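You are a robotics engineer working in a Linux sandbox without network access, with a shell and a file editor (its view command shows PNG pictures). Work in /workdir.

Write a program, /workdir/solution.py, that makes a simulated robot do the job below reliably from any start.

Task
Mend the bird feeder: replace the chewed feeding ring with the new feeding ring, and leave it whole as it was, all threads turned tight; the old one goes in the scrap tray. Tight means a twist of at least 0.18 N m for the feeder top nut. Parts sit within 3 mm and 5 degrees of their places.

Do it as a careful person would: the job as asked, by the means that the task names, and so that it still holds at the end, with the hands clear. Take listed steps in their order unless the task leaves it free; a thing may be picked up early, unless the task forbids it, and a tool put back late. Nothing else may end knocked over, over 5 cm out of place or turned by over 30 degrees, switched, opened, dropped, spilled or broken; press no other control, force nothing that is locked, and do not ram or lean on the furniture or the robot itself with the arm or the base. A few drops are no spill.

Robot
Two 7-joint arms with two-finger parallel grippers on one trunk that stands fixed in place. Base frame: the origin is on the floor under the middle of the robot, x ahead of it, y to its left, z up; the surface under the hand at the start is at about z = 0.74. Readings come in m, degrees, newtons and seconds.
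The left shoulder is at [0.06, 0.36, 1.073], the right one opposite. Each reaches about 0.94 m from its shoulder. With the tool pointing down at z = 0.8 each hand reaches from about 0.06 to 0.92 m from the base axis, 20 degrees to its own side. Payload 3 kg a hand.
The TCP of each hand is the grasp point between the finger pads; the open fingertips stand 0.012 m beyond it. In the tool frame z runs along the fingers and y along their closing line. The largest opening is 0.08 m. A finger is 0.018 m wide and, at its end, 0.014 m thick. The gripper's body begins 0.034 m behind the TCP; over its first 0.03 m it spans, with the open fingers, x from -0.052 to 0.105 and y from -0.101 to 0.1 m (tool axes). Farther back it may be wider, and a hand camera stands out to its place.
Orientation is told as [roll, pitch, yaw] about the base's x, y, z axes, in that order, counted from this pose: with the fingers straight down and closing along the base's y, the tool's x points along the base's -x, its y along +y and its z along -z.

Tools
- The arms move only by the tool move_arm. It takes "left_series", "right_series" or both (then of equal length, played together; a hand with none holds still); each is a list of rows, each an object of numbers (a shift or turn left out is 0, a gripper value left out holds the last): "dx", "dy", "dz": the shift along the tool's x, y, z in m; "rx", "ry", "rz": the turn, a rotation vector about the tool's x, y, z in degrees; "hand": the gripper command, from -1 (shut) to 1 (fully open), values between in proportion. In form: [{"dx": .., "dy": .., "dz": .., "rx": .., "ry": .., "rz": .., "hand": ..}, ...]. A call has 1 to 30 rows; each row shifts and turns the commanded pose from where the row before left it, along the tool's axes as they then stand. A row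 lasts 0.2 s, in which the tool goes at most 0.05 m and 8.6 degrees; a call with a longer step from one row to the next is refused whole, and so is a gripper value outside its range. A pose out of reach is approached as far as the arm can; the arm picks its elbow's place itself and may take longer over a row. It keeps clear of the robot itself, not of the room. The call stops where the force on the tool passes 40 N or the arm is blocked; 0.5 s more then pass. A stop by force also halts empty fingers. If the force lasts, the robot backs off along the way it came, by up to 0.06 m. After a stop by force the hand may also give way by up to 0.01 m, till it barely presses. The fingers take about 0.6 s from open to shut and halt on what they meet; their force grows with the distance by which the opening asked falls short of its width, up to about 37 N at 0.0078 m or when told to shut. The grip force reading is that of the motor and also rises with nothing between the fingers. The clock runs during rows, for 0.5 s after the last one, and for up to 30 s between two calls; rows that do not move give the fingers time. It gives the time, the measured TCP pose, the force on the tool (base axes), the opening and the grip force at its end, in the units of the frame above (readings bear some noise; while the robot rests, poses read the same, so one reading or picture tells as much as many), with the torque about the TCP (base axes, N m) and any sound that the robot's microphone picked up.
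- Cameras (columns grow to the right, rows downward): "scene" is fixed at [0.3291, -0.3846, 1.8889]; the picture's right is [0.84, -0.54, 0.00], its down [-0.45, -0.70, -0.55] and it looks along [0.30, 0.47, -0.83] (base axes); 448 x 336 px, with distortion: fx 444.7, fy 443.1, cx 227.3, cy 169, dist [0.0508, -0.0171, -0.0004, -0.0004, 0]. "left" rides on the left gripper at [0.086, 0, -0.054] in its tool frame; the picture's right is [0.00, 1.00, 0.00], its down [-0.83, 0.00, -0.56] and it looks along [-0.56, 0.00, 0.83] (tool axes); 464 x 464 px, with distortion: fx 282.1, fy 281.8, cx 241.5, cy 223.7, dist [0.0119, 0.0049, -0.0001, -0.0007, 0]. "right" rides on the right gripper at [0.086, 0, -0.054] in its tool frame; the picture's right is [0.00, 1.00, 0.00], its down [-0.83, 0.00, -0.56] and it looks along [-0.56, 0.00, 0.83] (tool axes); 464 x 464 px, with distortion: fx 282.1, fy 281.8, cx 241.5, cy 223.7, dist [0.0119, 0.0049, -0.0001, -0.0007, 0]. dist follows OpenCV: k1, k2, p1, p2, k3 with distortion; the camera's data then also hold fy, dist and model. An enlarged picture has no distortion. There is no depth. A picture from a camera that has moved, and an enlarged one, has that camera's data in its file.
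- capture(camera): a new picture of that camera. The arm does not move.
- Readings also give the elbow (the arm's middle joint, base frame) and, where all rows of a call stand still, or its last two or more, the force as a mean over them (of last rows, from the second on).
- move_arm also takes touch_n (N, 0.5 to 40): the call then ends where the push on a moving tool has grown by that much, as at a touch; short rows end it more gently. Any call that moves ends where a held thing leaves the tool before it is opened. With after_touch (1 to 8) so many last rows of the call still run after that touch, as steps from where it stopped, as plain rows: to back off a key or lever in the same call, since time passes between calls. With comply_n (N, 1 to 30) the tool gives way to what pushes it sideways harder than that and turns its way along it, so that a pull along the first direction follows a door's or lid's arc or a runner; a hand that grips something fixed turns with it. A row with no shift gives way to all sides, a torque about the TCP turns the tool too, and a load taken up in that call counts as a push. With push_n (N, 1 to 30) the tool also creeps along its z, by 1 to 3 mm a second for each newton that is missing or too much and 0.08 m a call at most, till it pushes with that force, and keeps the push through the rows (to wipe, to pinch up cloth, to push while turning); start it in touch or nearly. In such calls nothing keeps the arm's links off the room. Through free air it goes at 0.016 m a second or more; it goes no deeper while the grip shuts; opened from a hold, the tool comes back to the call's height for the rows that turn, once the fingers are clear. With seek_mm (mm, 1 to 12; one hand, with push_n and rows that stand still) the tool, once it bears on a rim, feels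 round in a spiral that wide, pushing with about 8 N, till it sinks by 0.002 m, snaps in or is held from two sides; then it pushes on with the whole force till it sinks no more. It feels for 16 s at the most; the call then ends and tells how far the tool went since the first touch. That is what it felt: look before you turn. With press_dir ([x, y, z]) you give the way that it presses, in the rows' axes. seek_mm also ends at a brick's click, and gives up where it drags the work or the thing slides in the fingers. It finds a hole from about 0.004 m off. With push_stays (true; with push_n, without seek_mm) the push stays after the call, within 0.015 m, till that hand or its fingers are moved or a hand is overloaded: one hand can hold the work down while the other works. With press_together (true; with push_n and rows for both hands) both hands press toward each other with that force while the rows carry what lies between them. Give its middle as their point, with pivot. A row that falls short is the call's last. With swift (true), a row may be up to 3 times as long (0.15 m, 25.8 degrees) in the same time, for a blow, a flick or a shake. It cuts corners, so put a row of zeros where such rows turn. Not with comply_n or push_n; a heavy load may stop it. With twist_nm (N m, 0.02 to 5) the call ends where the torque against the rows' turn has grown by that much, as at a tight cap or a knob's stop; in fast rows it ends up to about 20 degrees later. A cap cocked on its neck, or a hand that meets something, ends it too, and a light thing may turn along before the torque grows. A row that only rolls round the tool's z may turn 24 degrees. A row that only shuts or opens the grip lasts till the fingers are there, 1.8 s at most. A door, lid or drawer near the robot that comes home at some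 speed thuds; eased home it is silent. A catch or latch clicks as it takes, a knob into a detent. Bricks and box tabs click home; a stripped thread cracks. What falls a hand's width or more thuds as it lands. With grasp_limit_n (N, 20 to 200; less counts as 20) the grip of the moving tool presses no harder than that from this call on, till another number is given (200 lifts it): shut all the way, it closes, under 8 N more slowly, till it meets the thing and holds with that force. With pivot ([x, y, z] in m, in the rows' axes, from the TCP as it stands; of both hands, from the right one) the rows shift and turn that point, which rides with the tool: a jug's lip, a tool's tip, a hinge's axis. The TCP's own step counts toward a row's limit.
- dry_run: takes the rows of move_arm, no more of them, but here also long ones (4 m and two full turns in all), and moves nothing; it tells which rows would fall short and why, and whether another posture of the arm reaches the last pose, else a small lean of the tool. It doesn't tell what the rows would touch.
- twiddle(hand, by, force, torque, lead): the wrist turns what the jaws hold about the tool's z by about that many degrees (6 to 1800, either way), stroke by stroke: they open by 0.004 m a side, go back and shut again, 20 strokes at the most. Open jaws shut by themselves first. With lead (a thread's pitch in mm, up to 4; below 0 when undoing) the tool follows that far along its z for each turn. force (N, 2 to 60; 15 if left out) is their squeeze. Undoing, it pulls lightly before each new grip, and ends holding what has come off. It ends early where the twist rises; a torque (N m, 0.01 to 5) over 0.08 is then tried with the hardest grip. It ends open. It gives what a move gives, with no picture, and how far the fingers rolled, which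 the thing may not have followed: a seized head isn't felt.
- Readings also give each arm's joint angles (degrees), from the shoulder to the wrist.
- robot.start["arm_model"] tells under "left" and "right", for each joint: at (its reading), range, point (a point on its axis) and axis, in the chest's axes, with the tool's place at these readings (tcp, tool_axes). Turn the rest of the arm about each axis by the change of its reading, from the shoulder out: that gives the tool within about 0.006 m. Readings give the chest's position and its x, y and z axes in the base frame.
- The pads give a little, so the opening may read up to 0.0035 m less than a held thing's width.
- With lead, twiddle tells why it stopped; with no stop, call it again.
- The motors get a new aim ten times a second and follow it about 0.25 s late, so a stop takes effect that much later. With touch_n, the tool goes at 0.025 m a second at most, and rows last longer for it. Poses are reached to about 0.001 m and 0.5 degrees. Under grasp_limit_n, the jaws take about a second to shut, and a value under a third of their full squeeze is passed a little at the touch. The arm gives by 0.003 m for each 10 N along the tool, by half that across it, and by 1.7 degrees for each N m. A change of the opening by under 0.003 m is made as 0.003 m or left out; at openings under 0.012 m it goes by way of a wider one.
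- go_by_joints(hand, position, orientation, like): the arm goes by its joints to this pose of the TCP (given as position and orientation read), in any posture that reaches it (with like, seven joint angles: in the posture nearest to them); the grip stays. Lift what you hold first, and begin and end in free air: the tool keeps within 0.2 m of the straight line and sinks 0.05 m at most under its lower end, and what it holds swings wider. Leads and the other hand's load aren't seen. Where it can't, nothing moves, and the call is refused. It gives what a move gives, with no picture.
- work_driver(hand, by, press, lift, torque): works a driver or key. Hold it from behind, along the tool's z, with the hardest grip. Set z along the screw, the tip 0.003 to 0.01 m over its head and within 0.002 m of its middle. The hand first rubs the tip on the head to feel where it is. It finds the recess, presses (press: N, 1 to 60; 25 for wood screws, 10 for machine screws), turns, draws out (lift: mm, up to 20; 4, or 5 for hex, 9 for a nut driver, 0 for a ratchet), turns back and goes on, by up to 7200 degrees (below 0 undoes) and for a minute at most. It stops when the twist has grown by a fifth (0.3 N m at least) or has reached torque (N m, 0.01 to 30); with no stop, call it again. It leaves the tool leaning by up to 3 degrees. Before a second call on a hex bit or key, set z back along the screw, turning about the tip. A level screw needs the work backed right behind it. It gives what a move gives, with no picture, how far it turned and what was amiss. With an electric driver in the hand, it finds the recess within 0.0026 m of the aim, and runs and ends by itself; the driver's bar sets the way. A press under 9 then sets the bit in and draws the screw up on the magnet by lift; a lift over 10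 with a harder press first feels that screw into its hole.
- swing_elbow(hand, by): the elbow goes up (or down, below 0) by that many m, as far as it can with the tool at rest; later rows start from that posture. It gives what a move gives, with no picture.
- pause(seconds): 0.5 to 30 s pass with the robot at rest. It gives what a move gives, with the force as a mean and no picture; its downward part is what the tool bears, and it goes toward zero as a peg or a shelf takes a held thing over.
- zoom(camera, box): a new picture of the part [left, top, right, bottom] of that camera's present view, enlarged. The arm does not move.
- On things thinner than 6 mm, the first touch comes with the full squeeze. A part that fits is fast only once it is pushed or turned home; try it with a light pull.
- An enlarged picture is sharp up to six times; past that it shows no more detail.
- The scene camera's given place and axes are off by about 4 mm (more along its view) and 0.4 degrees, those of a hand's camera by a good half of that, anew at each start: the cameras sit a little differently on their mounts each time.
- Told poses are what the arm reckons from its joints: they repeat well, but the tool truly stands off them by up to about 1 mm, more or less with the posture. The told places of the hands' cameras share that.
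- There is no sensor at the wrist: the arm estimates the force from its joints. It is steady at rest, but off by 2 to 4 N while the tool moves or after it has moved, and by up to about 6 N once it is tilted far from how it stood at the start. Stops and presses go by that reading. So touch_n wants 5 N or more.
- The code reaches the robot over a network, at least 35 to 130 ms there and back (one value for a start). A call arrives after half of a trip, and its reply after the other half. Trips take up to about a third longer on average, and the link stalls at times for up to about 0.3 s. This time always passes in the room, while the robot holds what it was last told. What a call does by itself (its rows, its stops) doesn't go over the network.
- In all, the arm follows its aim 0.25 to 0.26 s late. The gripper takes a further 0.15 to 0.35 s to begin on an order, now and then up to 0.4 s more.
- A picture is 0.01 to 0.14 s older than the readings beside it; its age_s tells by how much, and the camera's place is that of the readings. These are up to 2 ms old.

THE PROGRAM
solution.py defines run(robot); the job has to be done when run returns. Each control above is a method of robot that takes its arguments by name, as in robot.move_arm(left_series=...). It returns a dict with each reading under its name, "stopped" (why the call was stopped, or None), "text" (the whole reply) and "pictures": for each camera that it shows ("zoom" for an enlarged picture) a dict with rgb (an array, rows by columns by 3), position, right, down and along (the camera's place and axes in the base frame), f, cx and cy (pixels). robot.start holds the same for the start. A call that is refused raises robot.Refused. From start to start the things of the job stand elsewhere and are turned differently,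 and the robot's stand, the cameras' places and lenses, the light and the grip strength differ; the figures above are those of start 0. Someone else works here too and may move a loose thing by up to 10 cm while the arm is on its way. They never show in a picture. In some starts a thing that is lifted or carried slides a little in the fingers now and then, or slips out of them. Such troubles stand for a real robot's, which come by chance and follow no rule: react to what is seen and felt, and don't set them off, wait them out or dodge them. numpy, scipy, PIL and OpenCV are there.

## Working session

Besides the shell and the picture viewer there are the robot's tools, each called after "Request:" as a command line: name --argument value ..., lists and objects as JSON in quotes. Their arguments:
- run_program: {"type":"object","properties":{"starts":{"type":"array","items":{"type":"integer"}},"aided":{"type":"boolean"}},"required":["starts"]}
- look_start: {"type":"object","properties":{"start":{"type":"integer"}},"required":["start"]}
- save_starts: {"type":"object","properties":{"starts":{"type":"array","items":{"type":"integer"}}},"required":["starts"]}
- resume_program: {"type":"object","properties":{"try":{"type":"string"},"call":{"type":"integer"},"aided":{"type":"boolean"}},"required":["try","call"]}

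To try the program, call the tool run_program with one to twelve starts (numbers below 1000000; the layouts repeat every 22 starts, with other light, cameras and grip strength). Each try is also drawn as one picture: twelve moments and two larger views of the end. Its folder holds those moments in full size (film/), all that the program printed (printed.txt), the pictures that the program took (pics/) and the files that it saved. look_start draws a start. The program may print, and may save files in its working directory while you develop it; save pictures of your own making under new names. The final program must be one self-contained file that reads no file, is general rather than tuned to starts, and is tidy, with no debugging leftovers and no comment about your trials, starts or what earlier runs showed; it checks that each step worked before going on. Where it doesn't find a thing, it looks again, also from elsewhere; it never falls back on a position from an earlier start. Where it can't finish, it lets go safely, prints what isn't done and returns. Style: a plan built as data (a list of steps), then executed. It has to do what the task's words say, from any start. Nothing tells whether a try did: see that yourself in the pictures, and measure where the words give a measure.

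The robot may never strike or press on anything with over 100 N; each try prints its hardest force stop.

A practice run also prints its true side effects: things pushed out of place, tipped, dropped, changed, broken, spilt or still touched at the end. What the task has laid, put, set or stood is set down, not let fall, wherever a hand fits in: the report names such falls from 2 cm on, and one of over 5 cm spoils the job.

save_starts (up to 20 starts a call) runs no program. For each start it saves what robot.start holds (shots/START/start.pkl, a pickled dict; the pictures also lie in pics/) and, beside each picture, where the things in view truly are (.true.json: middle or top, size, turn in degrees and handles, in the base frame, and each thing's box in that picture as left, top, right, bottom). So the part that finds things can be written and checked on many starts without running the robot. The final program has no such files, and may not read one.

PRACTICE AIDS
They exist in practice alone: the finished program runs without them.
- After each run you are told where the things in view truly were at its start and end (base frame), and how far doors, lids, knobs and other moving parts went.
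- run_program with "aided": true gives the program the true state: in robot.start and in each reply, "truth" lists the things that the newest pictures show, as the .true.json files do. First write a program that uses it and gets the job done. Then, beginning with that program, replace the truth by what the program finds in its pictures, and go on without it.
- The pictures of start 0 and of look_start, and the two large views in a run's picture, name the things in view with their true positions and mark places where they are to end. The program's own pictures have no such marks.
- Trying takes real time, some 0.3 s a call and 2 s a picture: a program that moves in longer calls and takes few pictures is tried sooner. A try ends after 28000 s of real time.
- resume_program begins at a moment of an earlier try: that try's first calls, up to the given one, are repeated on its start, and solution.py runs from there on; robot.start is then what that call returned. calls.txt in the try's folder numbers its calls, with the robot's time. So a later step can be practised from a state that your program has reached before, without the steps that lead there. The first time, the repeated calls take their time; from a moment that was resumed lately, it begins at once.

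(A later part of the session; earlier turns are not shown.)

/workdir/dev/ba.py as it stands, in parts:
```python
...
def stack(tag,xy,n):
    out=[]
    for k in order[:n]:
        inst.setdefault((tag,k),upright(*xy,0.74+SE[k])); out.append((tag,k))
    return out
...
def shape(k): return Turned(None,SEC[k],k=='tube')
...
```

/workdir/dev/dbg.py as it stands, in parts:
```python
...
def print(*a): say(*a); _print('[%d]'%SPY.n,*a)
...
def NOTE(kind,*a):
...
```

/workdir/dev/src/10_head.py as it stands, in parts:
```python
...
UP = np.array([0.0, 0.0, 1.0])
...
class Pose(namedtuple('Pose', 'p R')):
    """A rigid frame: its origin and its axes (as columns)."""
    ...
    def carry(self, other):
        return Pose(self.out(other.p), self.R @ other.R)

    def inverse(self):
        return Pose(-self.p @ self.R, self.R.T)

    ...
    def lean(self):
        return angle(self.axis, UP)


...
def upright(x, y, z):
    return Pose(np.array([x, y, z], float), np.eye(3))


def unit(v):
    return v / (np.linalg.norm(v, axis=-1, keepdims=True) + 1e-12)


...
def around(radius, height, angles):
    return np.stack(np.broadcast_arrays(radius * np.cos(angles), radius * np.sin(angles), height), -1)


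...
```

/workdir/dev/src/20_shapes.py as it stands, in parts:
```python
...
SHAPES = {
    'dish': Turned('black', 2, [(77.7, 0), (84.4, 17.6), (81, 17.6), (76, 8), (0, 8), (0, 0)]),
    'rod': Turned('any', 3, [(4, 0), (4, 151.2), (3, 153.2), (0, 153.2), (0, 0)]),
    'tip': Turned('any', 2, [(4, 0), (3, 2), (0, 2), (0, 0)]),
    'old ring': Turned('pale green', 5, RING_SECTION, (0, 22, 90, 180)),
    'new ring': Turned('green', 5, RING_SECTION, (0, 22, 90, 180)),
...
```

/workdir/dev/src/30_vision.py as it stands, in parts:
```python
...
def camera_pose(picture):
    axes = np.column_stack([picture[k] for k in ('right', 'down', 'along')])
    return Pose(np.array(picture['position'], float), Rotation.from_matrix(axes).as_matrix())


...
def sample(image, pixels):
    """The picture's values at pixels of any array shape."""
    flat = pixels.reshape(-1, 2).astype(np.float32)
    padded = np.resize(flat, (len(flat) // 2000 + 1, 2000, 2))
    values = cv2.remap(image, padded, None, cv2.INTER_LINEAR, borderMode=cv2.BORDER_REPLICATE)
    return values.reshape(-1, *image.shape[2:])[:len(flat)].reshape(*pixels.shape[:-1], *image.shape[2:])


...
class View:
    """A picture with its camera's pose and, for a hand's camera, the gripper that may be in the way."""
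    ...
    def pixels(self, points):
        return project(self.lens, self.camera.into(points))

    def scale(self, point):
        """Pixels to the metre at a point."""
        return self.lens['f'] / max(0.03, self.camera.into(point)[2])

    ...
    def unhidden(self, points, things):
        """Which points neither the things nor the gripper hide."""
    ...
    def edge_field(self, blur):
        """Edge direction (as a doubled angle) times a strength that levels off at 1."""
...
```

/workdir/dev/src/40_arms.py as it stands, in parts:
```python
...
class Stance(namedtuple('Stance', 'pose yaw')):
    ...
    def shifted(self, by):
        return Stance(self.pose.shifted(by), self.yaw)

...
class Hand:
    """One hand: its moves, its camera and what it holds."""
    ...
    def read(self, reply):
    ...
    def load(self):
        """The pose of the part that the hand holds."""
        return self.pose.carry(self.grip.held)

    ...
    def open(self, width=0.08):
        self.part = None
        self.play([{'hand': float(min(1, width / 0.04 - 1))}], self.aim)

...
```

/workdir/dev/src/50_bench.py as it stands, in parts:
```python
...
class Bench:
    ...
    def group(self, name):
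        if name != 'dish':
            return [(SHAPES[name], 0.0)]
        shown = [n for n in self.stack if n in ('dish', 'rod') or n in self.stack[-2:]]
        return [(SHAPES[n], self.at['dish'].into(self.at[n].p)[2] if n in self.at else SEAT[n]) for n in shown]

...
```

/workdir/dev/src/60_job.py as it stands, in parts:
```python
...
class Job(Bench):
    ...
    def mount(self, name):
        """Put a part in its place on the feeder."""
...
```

```bash
cd /workdir/dev; cat build.sh; cat > t12.py <<'E'
"""collect close-ups of the rings on the dish: ringviews.pkl"""
import re,glob,json,pickle,os,sys
import numpy as np, cv2
src=''.join(open(f).read() for f in sorted(glob.glob('src/*.py'))); NOTE=lambda *a:None; exec(src)
out=[]
for run in sorted(glob.glob('../runs/04[3-9]_*')+glob.glob('../runs/050_*')):
    if not os.path.exists(run+'/snaps.pkl') or not os.path.exists(run+'/log.txt'): continue
    snaps=pickle.load(open(run+'/snaps.pkl','rb'))
    if 'find the things' not in snaps or 'put the tube on' not in snaps: continue
    calls=[int(l.split()[0]) for l in open(run+'/calls.txt') if l.split()[-1] in('zoom','capture')]
    pics=[p for p in sorted(glob.glob(run+'/pics/*.png')) if '/000_' not in p]
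    if len(calls)!=len(pics): print(run,'mismatch',len(calls),len(pics)); continue
    pic=dict(zip(calls,pics)); step=None
    h=snaps['put the tube on']['hands'][0]; st=snaps['put the tube on']['start']
    class R: start=st
    hand=Hand(R,h['name'])
    for l in open(run+'/log.txt'):
        if 'STEP' in l: step=l.split('STEP ')[1].split(' cpu')[0]
        m=re.match(r'\[(\d+) .*seen (old ring|new ring) \[(.*?)\] lean.*tilt (\d+) yaw (\S+)',l)
        if m and step in('take the chewed ring off','put the new ring on'):
            p=np.array(m.group(3).split(),float)
            if p[2]<0.7445: continue
            f=pic[int(m.group(1))]; j=json.load(open(f[:-4]+'.json')); j['rgb']=cv2.imread(f)[...,::-1].copy()
            tool=camera_pose(j).carry(hand.mount.inverse())
            out.append(dict(run=run[8:],name=m.group(2),p=p,yaw=float(m.group(5)),pic=j,me=h['me'],tool=tuple(tool),file=f))
print(len(out)); pickle.dump(out,open('ringviews.pkl','wb'))
ims=[]
for d in out[:48]:
    v=View(d['pic'],Pose(*d['me']),Pose(*d['tool']),0.08)
    a=np.radians(np.arange(0,360,0.75)+d['yaw']); z=np.arange(36,0,-0.4)/1000
    rows=[]
    for r in(0.0281,0.0204):
        P=around(r,z[:,None],a[None])+d['p']; im=sample(v.rgb,v.pixels(P))
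        vis=v.unhidden(P.reshape(-1,3),[(SHAPES['new ring'],upright(*d['p']))]).reshape(P.shape[:2])
        rows.append(im*vis[...,None])
    im=np.hstack(rows); im=(255*(im/255)**0.6).astype(np.uint8); ims.append(im)
cv2.imwrite('m.png',np.vstack([np.hstack(ims[i:i+2]) for i in range(0,24,2)])[...,::-1])
E
python t12.py
```

```text
#!/bin/bash
# build.sh dev [extra.py] | final
cd /workdir/dev
if [ "$1" = final ]; then cat src/*.py | grep -v "^ *NOTE(" > ../solution.py; else shift; cat src/*.py dbg.py "$@" > ../solution.py; fi
python -m py_compile ../solution.py
56
```

View /workdir/dev/m.png

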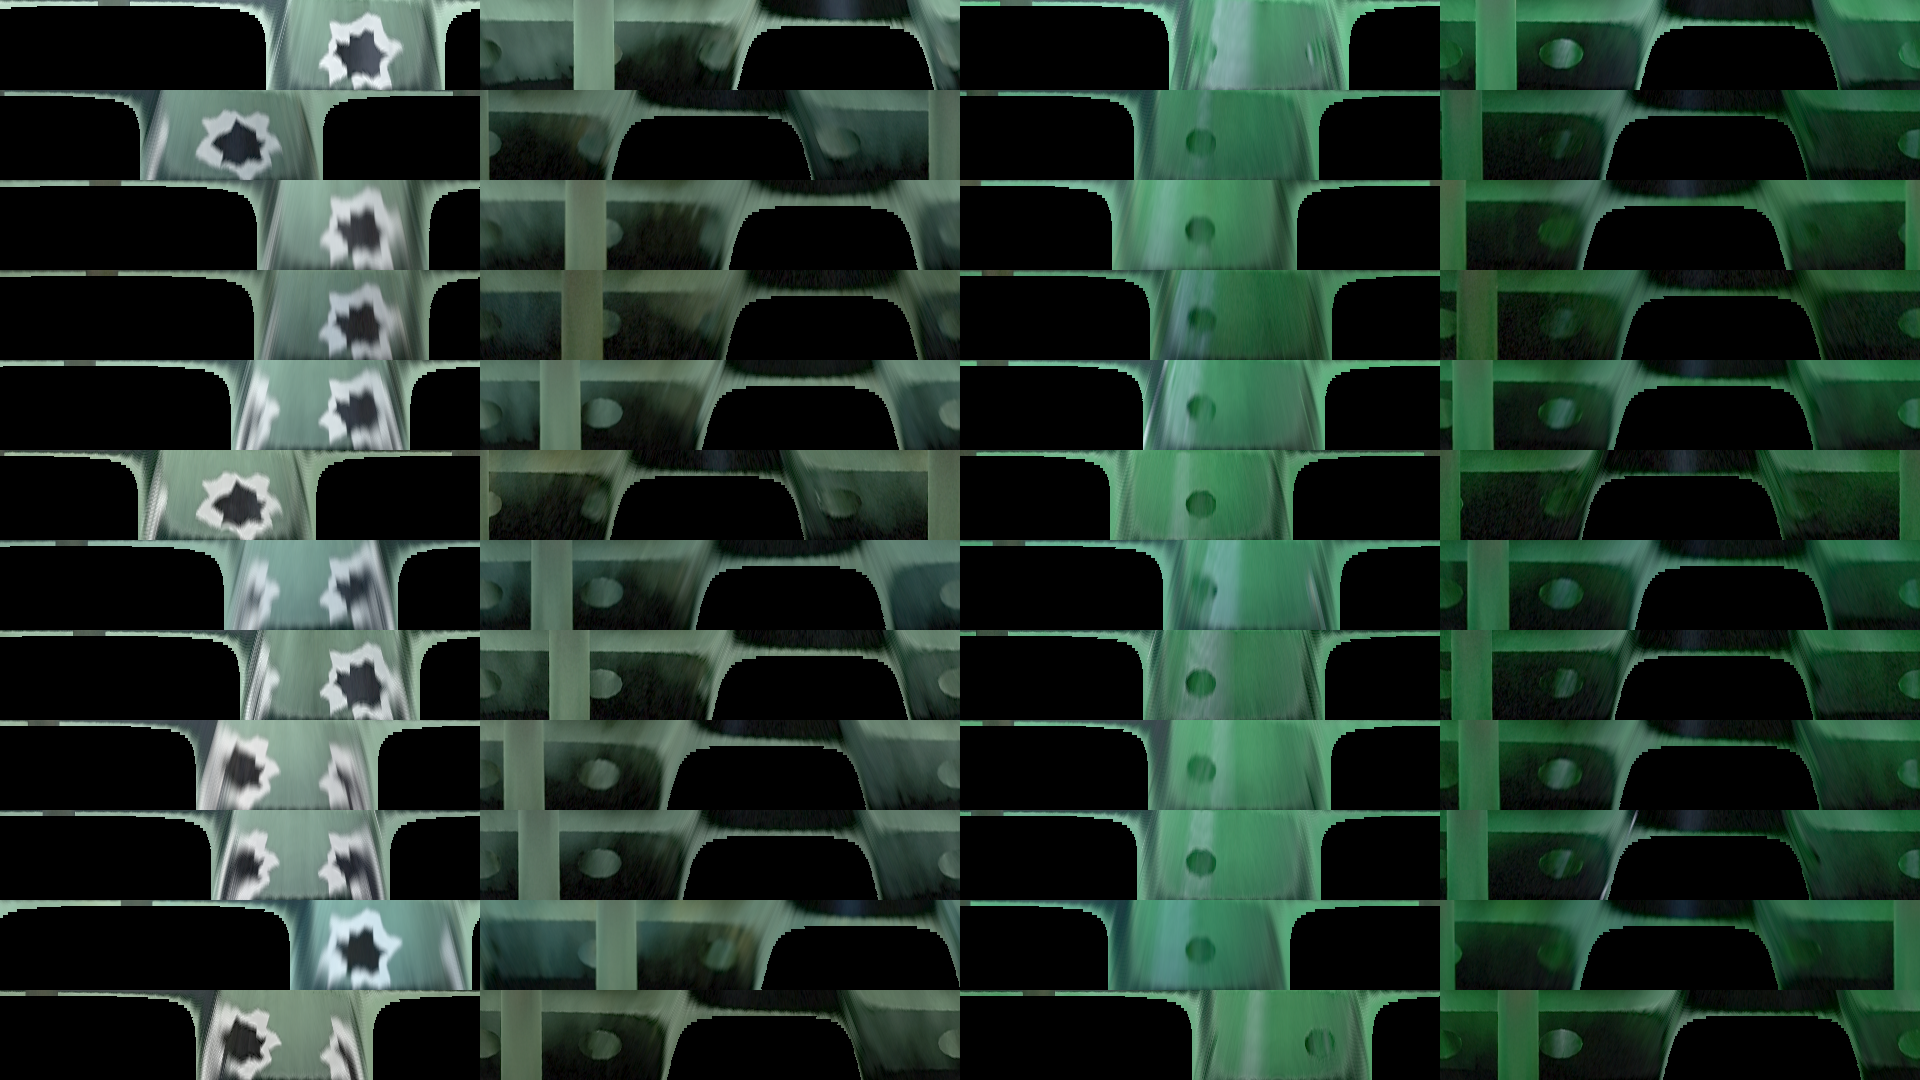

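```bash
cd /workdir/dev; cat > t13.py <<'E'
import re,glob,json,pickle,os,sys,time
import numpy as np, cv2
src=''.join(open(f).read() for f in sorted(glob.glob('src/*.py'))); NOTE=lambda *a:None; exec(src)
def curve(view, ring, things, walls=(0.0204,0.0281), blur=0.0003,H=0.015,Rp=0.0056):
    rim, turns = np.arange(25) * np.pi / 12, np.radians(np.arange(360))[:, None]
    points = ring.p + np.stack([around(r, H + Rp * np.sin(rim), turns + np.arcsin(Rp * np.cos(rim) / r)) for r in walls], 1)
    middles = (points[..., 1:, :] + points[..., :-1, :]) / 2
    tx, ty = np.moveaxis(unit(np.diff(view.pixels(points), axis=-2)), -1, 0)
    field = sample(view.edge_field(blur * view.scale(ring.p)), view.pixels(middles))
    agree = field[..., 0] * (ty * ty - tx * tx) - field[..., 1] * 2 * tx * ty
    seen = view.unhidden(middles.reshape(-1, 3), things).reshape(agree.shape)
    return agree,seen
D=pickle.load(open('ringviews.pkl','rb'))
res=[]
for d in D:
    v=View(d['pic'],Pose(*d['me']),Pose(*d['tool']),0.08); ring=upright(*d['p'])
    things=[(SHAPES['new ring'],ring),(SHAPES['rod'],ring),(SHAPES['dish'],ring.shifted(-UP*0.008))]
    t=time.time(); agree,seen=curve(v,ring,things); line=''
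    for w in ([0],[1],[0,1]):
        s=(agree*seen)[:,w].sum((1,2)).reshape(4,90).sum(0); n=seen[:,w].sum((1,2)).reshape(4,90).sum(0)
        m=s/np.maximum(n,20); k=np.argmax(m); far=np.abs((np.arange(90)-k+45)%90-45)>8
        line+=' | err %3.0f %.2f 2nd %.2f'%((k-d['yaw']+45)%90-45,m[k],m[far].max())
    print(d['run'],d['name'],line,'%.1fs'%(time.time()-t))
E
python t13.py
```

```text
044_start66 old ring  | err   0 0.70 2nd 0.45 | err  31 0.81 2nd 0.81 | err   0 0.68 2nd 0.56 0.5s
044_start66 new ring  | err   0 0.69 2nd 0.58 | err   0 0.69 2nd 0.64 | err   0 0.69 2nd 0.48 0.3s
044_start67 old ring  | err   0 0.74 2nd 0.60 | err  -5 0.79 2nd 0.78 | err   0 0.74 2nd 0.63 0.3s
044_start67 new ring  | err  -2 0.56 2nd 0.55 | err   0 0.80 2nd 0.72 | err  -2 0.62 2nd 0.50 0.3s
044_start68 old ring  | err   0 0.65 2nd 0.59 | err  36 0.86 2nd 0.85 | err   0 0.68 2nd 0.59 0.3s
044_start68 new ring  | err  -1 0.77 2nd 0.50 | err   0 0.80 2nd 0.71 | err  -1 0.77 2nd 0.50 0.3s
044_start69 old ring  | err   1 0.70 2nd 0.63 | err  -3 0.83 2nd 0.82 | err   0 0.69 2nd 0.61 0.3s
044_start69 new ring  | err  -1 0.60 2nd 0.48 | err   3 0.76 2nd 0.75 | err  -1 0.64 2nd 0.52 0.4s
044_start72 old ring  | err   0 0.80 2nd 0.61 | err  -2 0.86 2nd 0.81 | err   0 0.81 2nd 0.57 0.3s
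044_start72 new ring  | err  -2 0.71 2nd 0.57 | err -11 0.74 2nd 0.73 | err  -1 0.68 2nd 0.52 0.3s
044_start73 old ring  | err   0 0.68 2nd 0.57 | err  -5 0.84 2nd 0.79 | err   0 0.70 2nd 0.62 0.3s
044_start73 new ring  | err   0 0.65 2nd 0.39 | err   0 0.83 2nd 0.69 | err   0 0.70 2nd 0.43 0.3s
044_start74 old ring  | err   1 0.81 2nd 0.68 | err   3 0.85 2nd 0.81 | err   1 0.81 2nd 0.60 0.3s
044_start74 new ring  | err   0 0.79 2nd 0.63 | err   1 0.79 2nd 0.76 | err   0 0.78 2nd 0.50 0.3s
044_start76 old ring  | err   0 0.84 2nd 0.63 | err  -2 0.81 2nd 0.78 | err   0 0.83 2nd 0.59 0.3s
044_start76 new ring  | err  -1 0.61 2nd 0.47 | err   0 0.86 2nd 0.77 | err  -1 0.71 2nd 0.48 0.3s
044_start77 old ring  | err  -1 0.75 2nd 0.65 | err   3 0.84 2nd 0.76 | err  -1 0.76 2nd 0.57 0.3s
044_start77 new ring  | err  -2 0.68 2nd 0.54 | err   1 0.79 2nd 0.74 | err  -2 0.72 2nd 0.53 0.3s
044_start78 old ring  | err  -1 0.66 2nd 0.64 | err   5 0.85 2nd 0.83 | err  -1 0.75 2nd 0.56 0.3s
044_start78 new ring  | err  -2 0.65 2nd 0.55 | err   0 0.86 2nd 0.76 | err  -1 0.72 2nd 0.51 0.3s
044_start79 old ring  | err  -1 0.64 2nd 0.59 | err   6 0.80 2nd 0.77 | err  -1 0.69 2nd 0.62 0.3s
044_start79 new ring  | err   1 0.76 2nd 0.53 | err   0 0.84 2nd 0.79 | err   0 0.77 2nd 0.48 0.3s
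044_start81 old ring  | err  -1 0.77 2nd 0.68 | err  -4 0.86 2nd 0.84 | err  -1 0.80 2nd 0.60 0.3s
044_start81 new ring  | err   0 0.80 2nd 0.55 | err   8 0.74 2nd 0.71 | err   0 0.75 2nd 0.53 0.3s
049_start48 old ring  | err   4 0.70 2nd 0.62 | err -40 0.80 2nd 0.75 | err   0 0.70 2nd 0.62 0.3s
049_start48 new ring  | err  -1 0.72 2nd 0.56 | err -38 0.75 2nd 0.72 | err   0 0.70 2nd 0.52 0.3s
049_start49 old ring  | err   0 0.71 2nd 0.59 | err   2 0.84 2nd 0.79 | err   0 0.74 2nd 0.57 0.3s
049_start49 new ring  | err   0 0.70 2nd 0.56 | err  26 0.75 2nd 0.73 | err   0 0.68 2nd 0.48 0.3s
049_start53 old ring  | err  -1 0.66 2nd 0.61 | err  42 0.81 2nd 0.78 | err  -1 0.68 2nd 0.63 0.3s
049_start53 new ring  | err  -1 0.73 2nd 0.46 | err   0 0.85 2nd 0.78 | err  -1 0.77 2nd 0.55 0.3s
049_start58 old ring  | err   0 0.67 2nd 0.55 | err  42 0.80 2nd 0.74 | err   0 0.68 2nd 0.54 0.3s
049_start58 new ring  | err   0 0.71 2nd 0.58 | err   0 0.69 2nd 0.66 | err   0 0.70 2nd 0.49 0.3s
050_start82 old ring  | err  39 0.73 2nd 0.70 | err  14 0.82 2nd 0.80 | err   0 0.73 2nd 0.61 0.3s
050_start82 new ring  | err  -1 0.71 2nd 0.64 | err  -6 0.78 2nd 0.76 | err  -1 0.72 2nd 0.56 0.3s
050_start83 old ring  | err   0 0.79 2nd 0.65 | err   2 0.85 2nd 0.83 | err   0 0.79 2nd 0.59 0.3s
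050_start83 new ring  | err  -1 0.62 2nd 0.57 | err -26 0.82 2nd 0.80 | err   0 0.67 2nd 0.53 0.3s
050_start84 old ring  | err   0 0.70 2nd 0.54 | err  44 0.86 2nd 0.82 | err  -2 0.71 2nd 0.61 0.3s
050_start84 new ring  | err   0 0.74 2nd 0.67 | err  -1 0.77 2nd 0.74 | err  -1 0.75 2nd 0.52 0.3s
050_start85 old ring  | err   0 0.71 2nd 0.66 | err -42 0.79 2nd 0.78 | err   0 0.72 2nd 0.63 0.3s
050_start85 new ring  | err  -1 0.67 2nd 0.61 | err   0 0.81 2nd 0.78 | err  -1 0.71 2nd 0.58 0.3s
050_start86 old ring  | err   0 0.77 2nd 0.67 | err   4 0.87 2nd 0.81 | err   0 0.77 2nd 0.60 0.3s
050_start86 new ring  | err   0 0.77 2nd 0.61 | err  -1 0.78 2nd 0.73 | err  -1 0.77 2nd 0.52 0.3s
050_start87 old ring  | err  -1 0.70 2nd 0.58 | err -45 0.83 2nd 0.77 | err  -1 0.71 2nd 0.58 0.3s
050_start87 new ring  | err  -1 0.68 2nd 0.63 | err -43 0.74 2nd 0.71 | err   0 0.67 2nd 0.53 0.2s
050_start88 old ring  | err   1 0.64 2nd 0.53 | err  31 0.85 2nd 0.83 | err   1 0.66 2nd 0.58 0.3s
050_start88 new ring  | err  -2 0.66 2nd 0.51 | err  -3 0.82 2nd 0.74 | err  -3 0.71 2nd 0.54 0.2s
050_start89 old ring  | err   0 0.72 2nd 0.65 | err  42 0.81 2nd 0.79 | err   0 0.72 2nd 0.66 0.3s
050_start89 new ring  | err   0 0.58 2nd 0.45 | err   1 0.81 2nd 0.74 | err   1 0.67 2nd 0.47 0.3s
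050_start90 old ring  | err   1 0.72 2nd 0.54 | err  36 0.78 2nd 0.75 | err   0 0.69 2nd 0.54 0.3s
050_start90 new ring  | err  -1 0.60 2nd 0.43 | err   0 0.78 2nd 0.67 | err   0 0.63 2nd 0.40 0.3s
050_start91 old ring  | err   1 0.74 2nd 0.63 | err   0 0.83 2nd 0.79 | err   0 0.76 2nd 0.59 0.3s
050_start91 new ring  | err  -1 0.72 2nd 0.52 | err -13 0.80 2nd 0.73 | err  -1 0.72 2nd 0.52 0.3s
050_start92 old ring  | err   2 0.59 2nd 0.58 | err  -6 0.82 2nd 0.73 | err   0 0.60 2nd 0.60 0.4s
050_start92 new ring  | err   1 0.68 2nd 0.41 | err -12 0.80 2nd 0.79 | err   1 0.72 2nd 0.51 0.3s
050_start93 old ring  | err   0 0.68 2nd 0.49 | err  22 0.78 2nd 0.78 | err   0 0.72 2nd 0.54 0.3s
050_start93 new ring  | err  -2 0.58 2nd 0.42 | err  18 0.72 2nd 0.70 | err   0 0.62 2nd 0.49 0.3s
```

```bash
cd /workdir/dev; cat > t13.py <<'E'
import re,glob,json,pickle,os,sys,time
import numpy as np, cv2
src=''.join(open(f).read() for f in sorted(glob.glob('src/*.py'))); NOTE=lambda *a:None; exec(src)
def curve(view, ring, things, e=0.0007, floor=0.05, H=0.015, Rp=0.0056, seen=None):
    turns = np.radians(np.arange(360))[:, None]
    def rims(radius, phase=0.0):
        a = np.arange(24) * np.pi / 12 + phase
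        return ring.p + np.stack([around(r, H + radius * np.sin(a), turns + np.arcsin(radius * np.cos(a) / r)) for r in (0.0204, 0.0281)], 1)
    def step(a, b):
        return np.sum((sample(view.tone, view.pixels(a)) - sample(view.tone, view.pixels(b))) ** 2, axis=-1)
    across, along = step(rims(Rp - e), rims(Rp + e)), step(rims(Rp, -e / Rp), rims(Rp, e / Rp))
    if seen is None: seen = view.unhidden(rims(Rp).reshape(-1, 3), things).reshape(across.shape)
    return (across - along) / (across + along + floor ** 2), seen
D=pickle.load(open('ringviews.pkl','rb'))
res={}
for d in D:
    v=View(d['pic'],Pose(*d['me']),Pose(*d['tool']),0.08); ring=upright(*d['p'])
    things=[(SHAPES['new ring'],ring),(SHAPES['rod'],ring),(SHAPES['dish'],ring.shifted(-UP*0.008))]
    seen=None
    for e in (0.0005,0.0008,0.0012):
      for floor in (0.03,0.06,0.12):
       for H,Rp in ((0.015,0.0056),(0.0148,0.0056),(0.015,0.006)):
        agree,seen=curve(v,ring,things,e,floor,H,Rp,seen)
        for w in ([0],[0,1]):
            s=(agree*seen)[:,w].sum((1,2)).reshape(4,90).sum(0); n=seen[:,w].sum((1,2)).reshape(4,90).sum(0)
            m=s/np.sqrt(n+1); k=np.argmax(m); far=np.abs((np.arange(90)-k+45)%90-45)>8
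            res.setdefault((e,floor,H,Rp,len(w)),[]).append(((k-d['yaw']+45)%90-45,m[k],m[far].max()))
for k,r in res.items():
    r=np.array(r); print(k,'bad',(np.abs(r[:,0])>3).sum(),'rms %.2f'%np.sqrt(np.mean(np.minimum(r[:,0]**2,16))),'best min %.2f med %.2f'%(r[:,1].min(),np.median(r[:,1])),'2nd max %.2f'%r[:,2].max(),'ratio worst %.2f med %.2f'%((r[:,2]/r[:,1]).max(),np.median(r[:,2]/r[:,1])))
E
python t13.py
```

```text
(0.0005, 0.03, 0.015, 0.0056, 1) bad 1 rms 1.16 best min 2.12 med 3.46 2nd max 2.65 ratio worst 0.85 med 0.47
(0.0005, 0.03, 0.015, 0.0056, 2) bad 2 rms 1.49 best min 2.58 med 3.88 2nd max 2.86 ratio worst 0.94 med 0.45
(0.0005, 0.03, 0.0148, 0.0056, 1) bad 1 rms 1.13 best min 2.22 med 3.58 2nd max 2.50 ratio worst 0.83 med 0.48
(0.0005, 0.03, 0.0148, 0.0056, 2) bad 1 rms 1.18 best min 2.75 med 3.87 2nd max 2.85 ratio worst 0.77 med 0.45
(0.0005, 0.03, 0.015, 0.006, 1) bad 1 rms 1.16 best min 2.02 med 3.68 2nd max 2.48 ratio worst 0.90 med 0.45
(0.0005, 0.03, 0.015, 0.006, 2) bad 1 rms 1.13 best min 2.76 med 4.01 2nd max 2.38 ratio worst 0.68 med 0.40
(0.0005, 0.06, 0.015, 0.0056, 1) bad 1 rms 1.06 best min 1.95 med 3.38 2nd max 2.42 ratio worst 0.82 med 0.43
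(0.0005, 0.06, 0.015, 0.0056, 2) bad 1 rms 1.29 best min 2.55 med 3.70 2nd max 2.77 ratio worst 0.95 med 0.43
(0.0005, 0.06, 0.0148, 0.0056, 1) bad 0 rms 0.98 best min 2.05 med 3.45 2nd max 2.35 ratio worst 0.75 med 0.45
(0.0005, 0.06, 0.0148, 0.0056, 2) bad 1 rms 1.16 best min 2.75 med 3.77 2nd max 2.74 ratio worst 0.80 med 0.43
(0.0005, 0.06, 0.015, 0.006, 1) bad 1 rms 1.15 best min 1.76 med 3.47 2nd max 2.23 ratio worst 0.99 med 0.43
(0.0005, 0.06, 0.015, 0.006, 2) bad 0 rms 1.04 best min 2.56 med 3.82 2nd max 2.14 ratio worst 0.65 med 0.38
(0.0005, 0.12, 0.015, 0.0056, 1) bad 1 rms 1.03 best min 1.64 med 3.12 2nd max 1.94 ratio worst 0.82 med 0.43
(0.0005, 0.12, 0.015, 0.0056, 2) bad 0 rms 1.10 best min 2.26 med 3.34 2nd max 2.53 ratio worst 0.82 med 0.37
(0.0005, 0.12, 0.0148, 0.0056, 1) bad 0 rms 0.94 best min 1.69 med 3.18 2nd max 1.96 ratio worst 0.79 med 0.42
(0.0005, 0.12, 0.0148, 0.0056, 2) bad 0 rms 0.91 best min 2.36 med 3.40 2nd max 2.52 ratio worst 0.67 med 0.38
(0.0005, 0.12, 0.015, 0.006, 1) bad 0 rms 0.98 best min 1.50 med 3.10 2nd max 1.92 ratio worst 0.93 med 0.42
(0.0005, 0.12, 0.015, 0.006, 2) bad 0 rms 0.97 best min 2.16 med 3.42 2nd max 2.71 ratio worst 0.76 med 0.37
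(0.0008, 0.03, 0.015, 0.0056, 1) bad 1 rms 1.40 best min 1.93 med 3.60 2nd max 2.56 ratio worst 0.92 med 0.50
(0.0008, 0.03, 0.015, 0.0056, 2) bad 2 rms 1.55 best min 2.70 med 4.15 2nd max 3.12 ratio worst 0.76 med 0.46
(0.0008, 0.03, 0.0148, 0.0056, 1) bad 1 rms 1.51 best min 2.18 med 3.70 2nd max 2.61 ratio worst 0.82 med 0.49
(0.0008, 0.03, 0.0148, 0.0056, 2) bad 2 rms 1.56 best min 2.87 med 4.16 2nd max 3.22 ratio worst 0.79 med 0.46
(0.0008, 0.03, 0.015, 0.006, 1) bad 0 rms 1.04 best min 1.91 med 4.02 2nd max 2.62 ratio worst 0.86 med 0.49
(0.0008, 0.03, 0.015, 0.006, 2) bad 2 rms 1.22 best min 3.02 med 4.33 2nd max 3.10 ratio worst 0.74 med 0.46
(0.0008, 0.06, 0.015, 0.0056, 1) bad 1 rms 1.38 best min 1.87 med 3.56 2nd max 2.46 ratio worst 0.85 med 0.48
(0.0008, 0.06, 0.015, 0.0056, 2) bad 2 rms 1.51 best min 2.66 med 4.08 2nd max 2.99 ratio worst 0.73 med 0.45
(0.0008, 0.06, 0.0148, 0.0056, 1) bad 1 rms 1.48 best min 2.07 med 3.60 2nd max 2.41 ratio worst 0.78 med 0.47
(0.0008, 0.06, 0.0148, 0.0056, 2) bad 2 rms 1.48 best min 2.84 med 4.05 2nd max 3.18 ratio worst 0.79 med 0.45
(0.0008, 0.06, 0.015, 0.006, 1) bad 0 rms 1.08 best min 1.82 med 3.88 2nd max 2.36 ratio worst 0.87 med 0.49
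(0.0008, 0.06, 0.015, 0.006, 2) bad 2 rms 1.20 best min 2.93 med 4.21 2nd max 2.79 ratio worst 0.74 med 0.43
(0.0008, 0.12, 0.015, 0.0056, 1) bad 1 rms 1.41 best min 1.65 med 3.36 2nd max 2.22 ratio worst 0.83 med 0.45
(0.0008, 0.12, 0.015, 0.0056, 2) bad 1 rms 1.33 best min 2.52 med 3.67 2nd max 2.84 ratio worst 0.73 med 0.40
(0.0008, 0.12, 0.0148, 0.0056, 1) bad 0 rms 1.39 best min 1.75 med 3.37 2nd max 2.19 ratio worst 0.76 med 0.44
(0.0008, 0.12, 0.0148, 0.0056, 2) bad 1 rms 1.32 best min 2.64 med 3.76 2nd max 3.00 ratio worst 0.77 med 0.41
(0.0008, 0.12, 0.015, 0.006, 1) bad 0 rms 1.04 best min 1.63 med 3.62 2nd max 2.11 ratio worst 0.90 med 0.47
(0.0008, 0.12, 0.015, 0.006, 2) bad 1 rms 1.09 best min 2.74 med 3.89 2nd max 2.60 ratio worst 0.64 med 0.41
(0.0012, 0.03, 0.015, 0.0056, 1) bad 3 rms 2.06 best min 1.70 med 3.62 2nd max 3.11 ratio worst 0.88 med 0.54
(0.0012, 0.03, 0.015, 0.0056, 2) bad 3 rms 1.86 best min 3.15 med 4.15 2nd max 3.16 ratio worst 0.92 med 0.51
(0.0012, 0.03, 0.0148, 0.0056, 1) bad 8 rms 2.40 best min 1.85 med 3.63 2nd max 2.92 ratio worst 0.87 med 0.55
(0.0012, 0.03, 0.0148, 0.0056, 2) bad 4 rms 2.00 best min 3.06 med 4.21 2nd max 3.26 ratio worst 0.89 med 0.51
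(0.0012, 0.03, 0.015, 0.006, 1) bad 0 rms 1.57 best min 1.97 med 3.73 2nd max 3.10 ratio worst 0.88 med 0.56
(0.0012, 0.03, 0.015, 0.006, 2) bad 2 rms 1.38 best min 3.31 med 4.37 2nd max 3.59 ratio worst 0.78 med 0.47
(0.0012, 0.06, 0.015, 0.0056, 1) bad 3 rms 2.04 best min 1.68 med 3.59 2nd max 2.88 ratio worst 0.87 med 0.52
(0.0012, 0.06, 0.015, 0.0056, 2) bad 4 rms 1.82 best min 3.03 med 4.08 2nd max 3.07 ratio worst 0.87 med 0.49
(0.0012, 0.06, 0.0148, 0.0056, 1) bad 7 rms 2.41 best min 1.84 med 3.60 2nd max 2.81 ratio worst 0.87 med 0.52
(0.0012, 0.06, 0.0148, 0.0056, 2) bad 4 rms 1.98 best min 2.94 med 4.14 2nd max 3.20 ratio worst 0.86 med 0.50
(0.0012, 0.06, 0.015, 0.006, 1) bad 0 rms 1.56 best min 1.92 med 3.68 2nd max 2.88 ratio worst 0.90 med 0.53
(0.0012, 0.06, 0.015, 0.006, 2) bad 2 rms 1.37 best min 3.22 med 4.30 2nd max 3.50 ratio worst 0.77 med 0.46
(0.0012, 0.12, 0.015, 0.0056, 1) bad 3 rms 1.95 best min 1.68 med 3.48 2nd max 2.51 ratio worst 0.86 med 0.50
(0.0012, 0.12, 0.015, 0.0056, 2) bad 2 rms 1.69 best min 2.74 med 3.92 2nd max 2.81 ratio worst 0.82 med 0.46
(0.0012, 0.12, 0.0148, 0.0056, 1) bad 5 rms 2.29 best min 1.67 med 3.50 2nd max 2.58 ratio worst 0.85 med 0.50
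(0.0012, 0.12, 0.0148, 0.0056, 2) bad 1 rms 1.79 best min 2.67 med 3.93 2nd max 2.99 ratio worst 0.84 med 0.46
(0.0012, 0.12, 0.015, 0.006, 1) bad 0 rms 1.48 best min 1.83 med 3.51 2nd max 2.63 ratio worst 0.95 med 0.51
(0.0012, 0.12, 0.015, 0.006, 2) bad 1 rms 1.22 best min 3.05 med 4.08 2nd max 3.27 ratio worst 0.75 med 0.44
```

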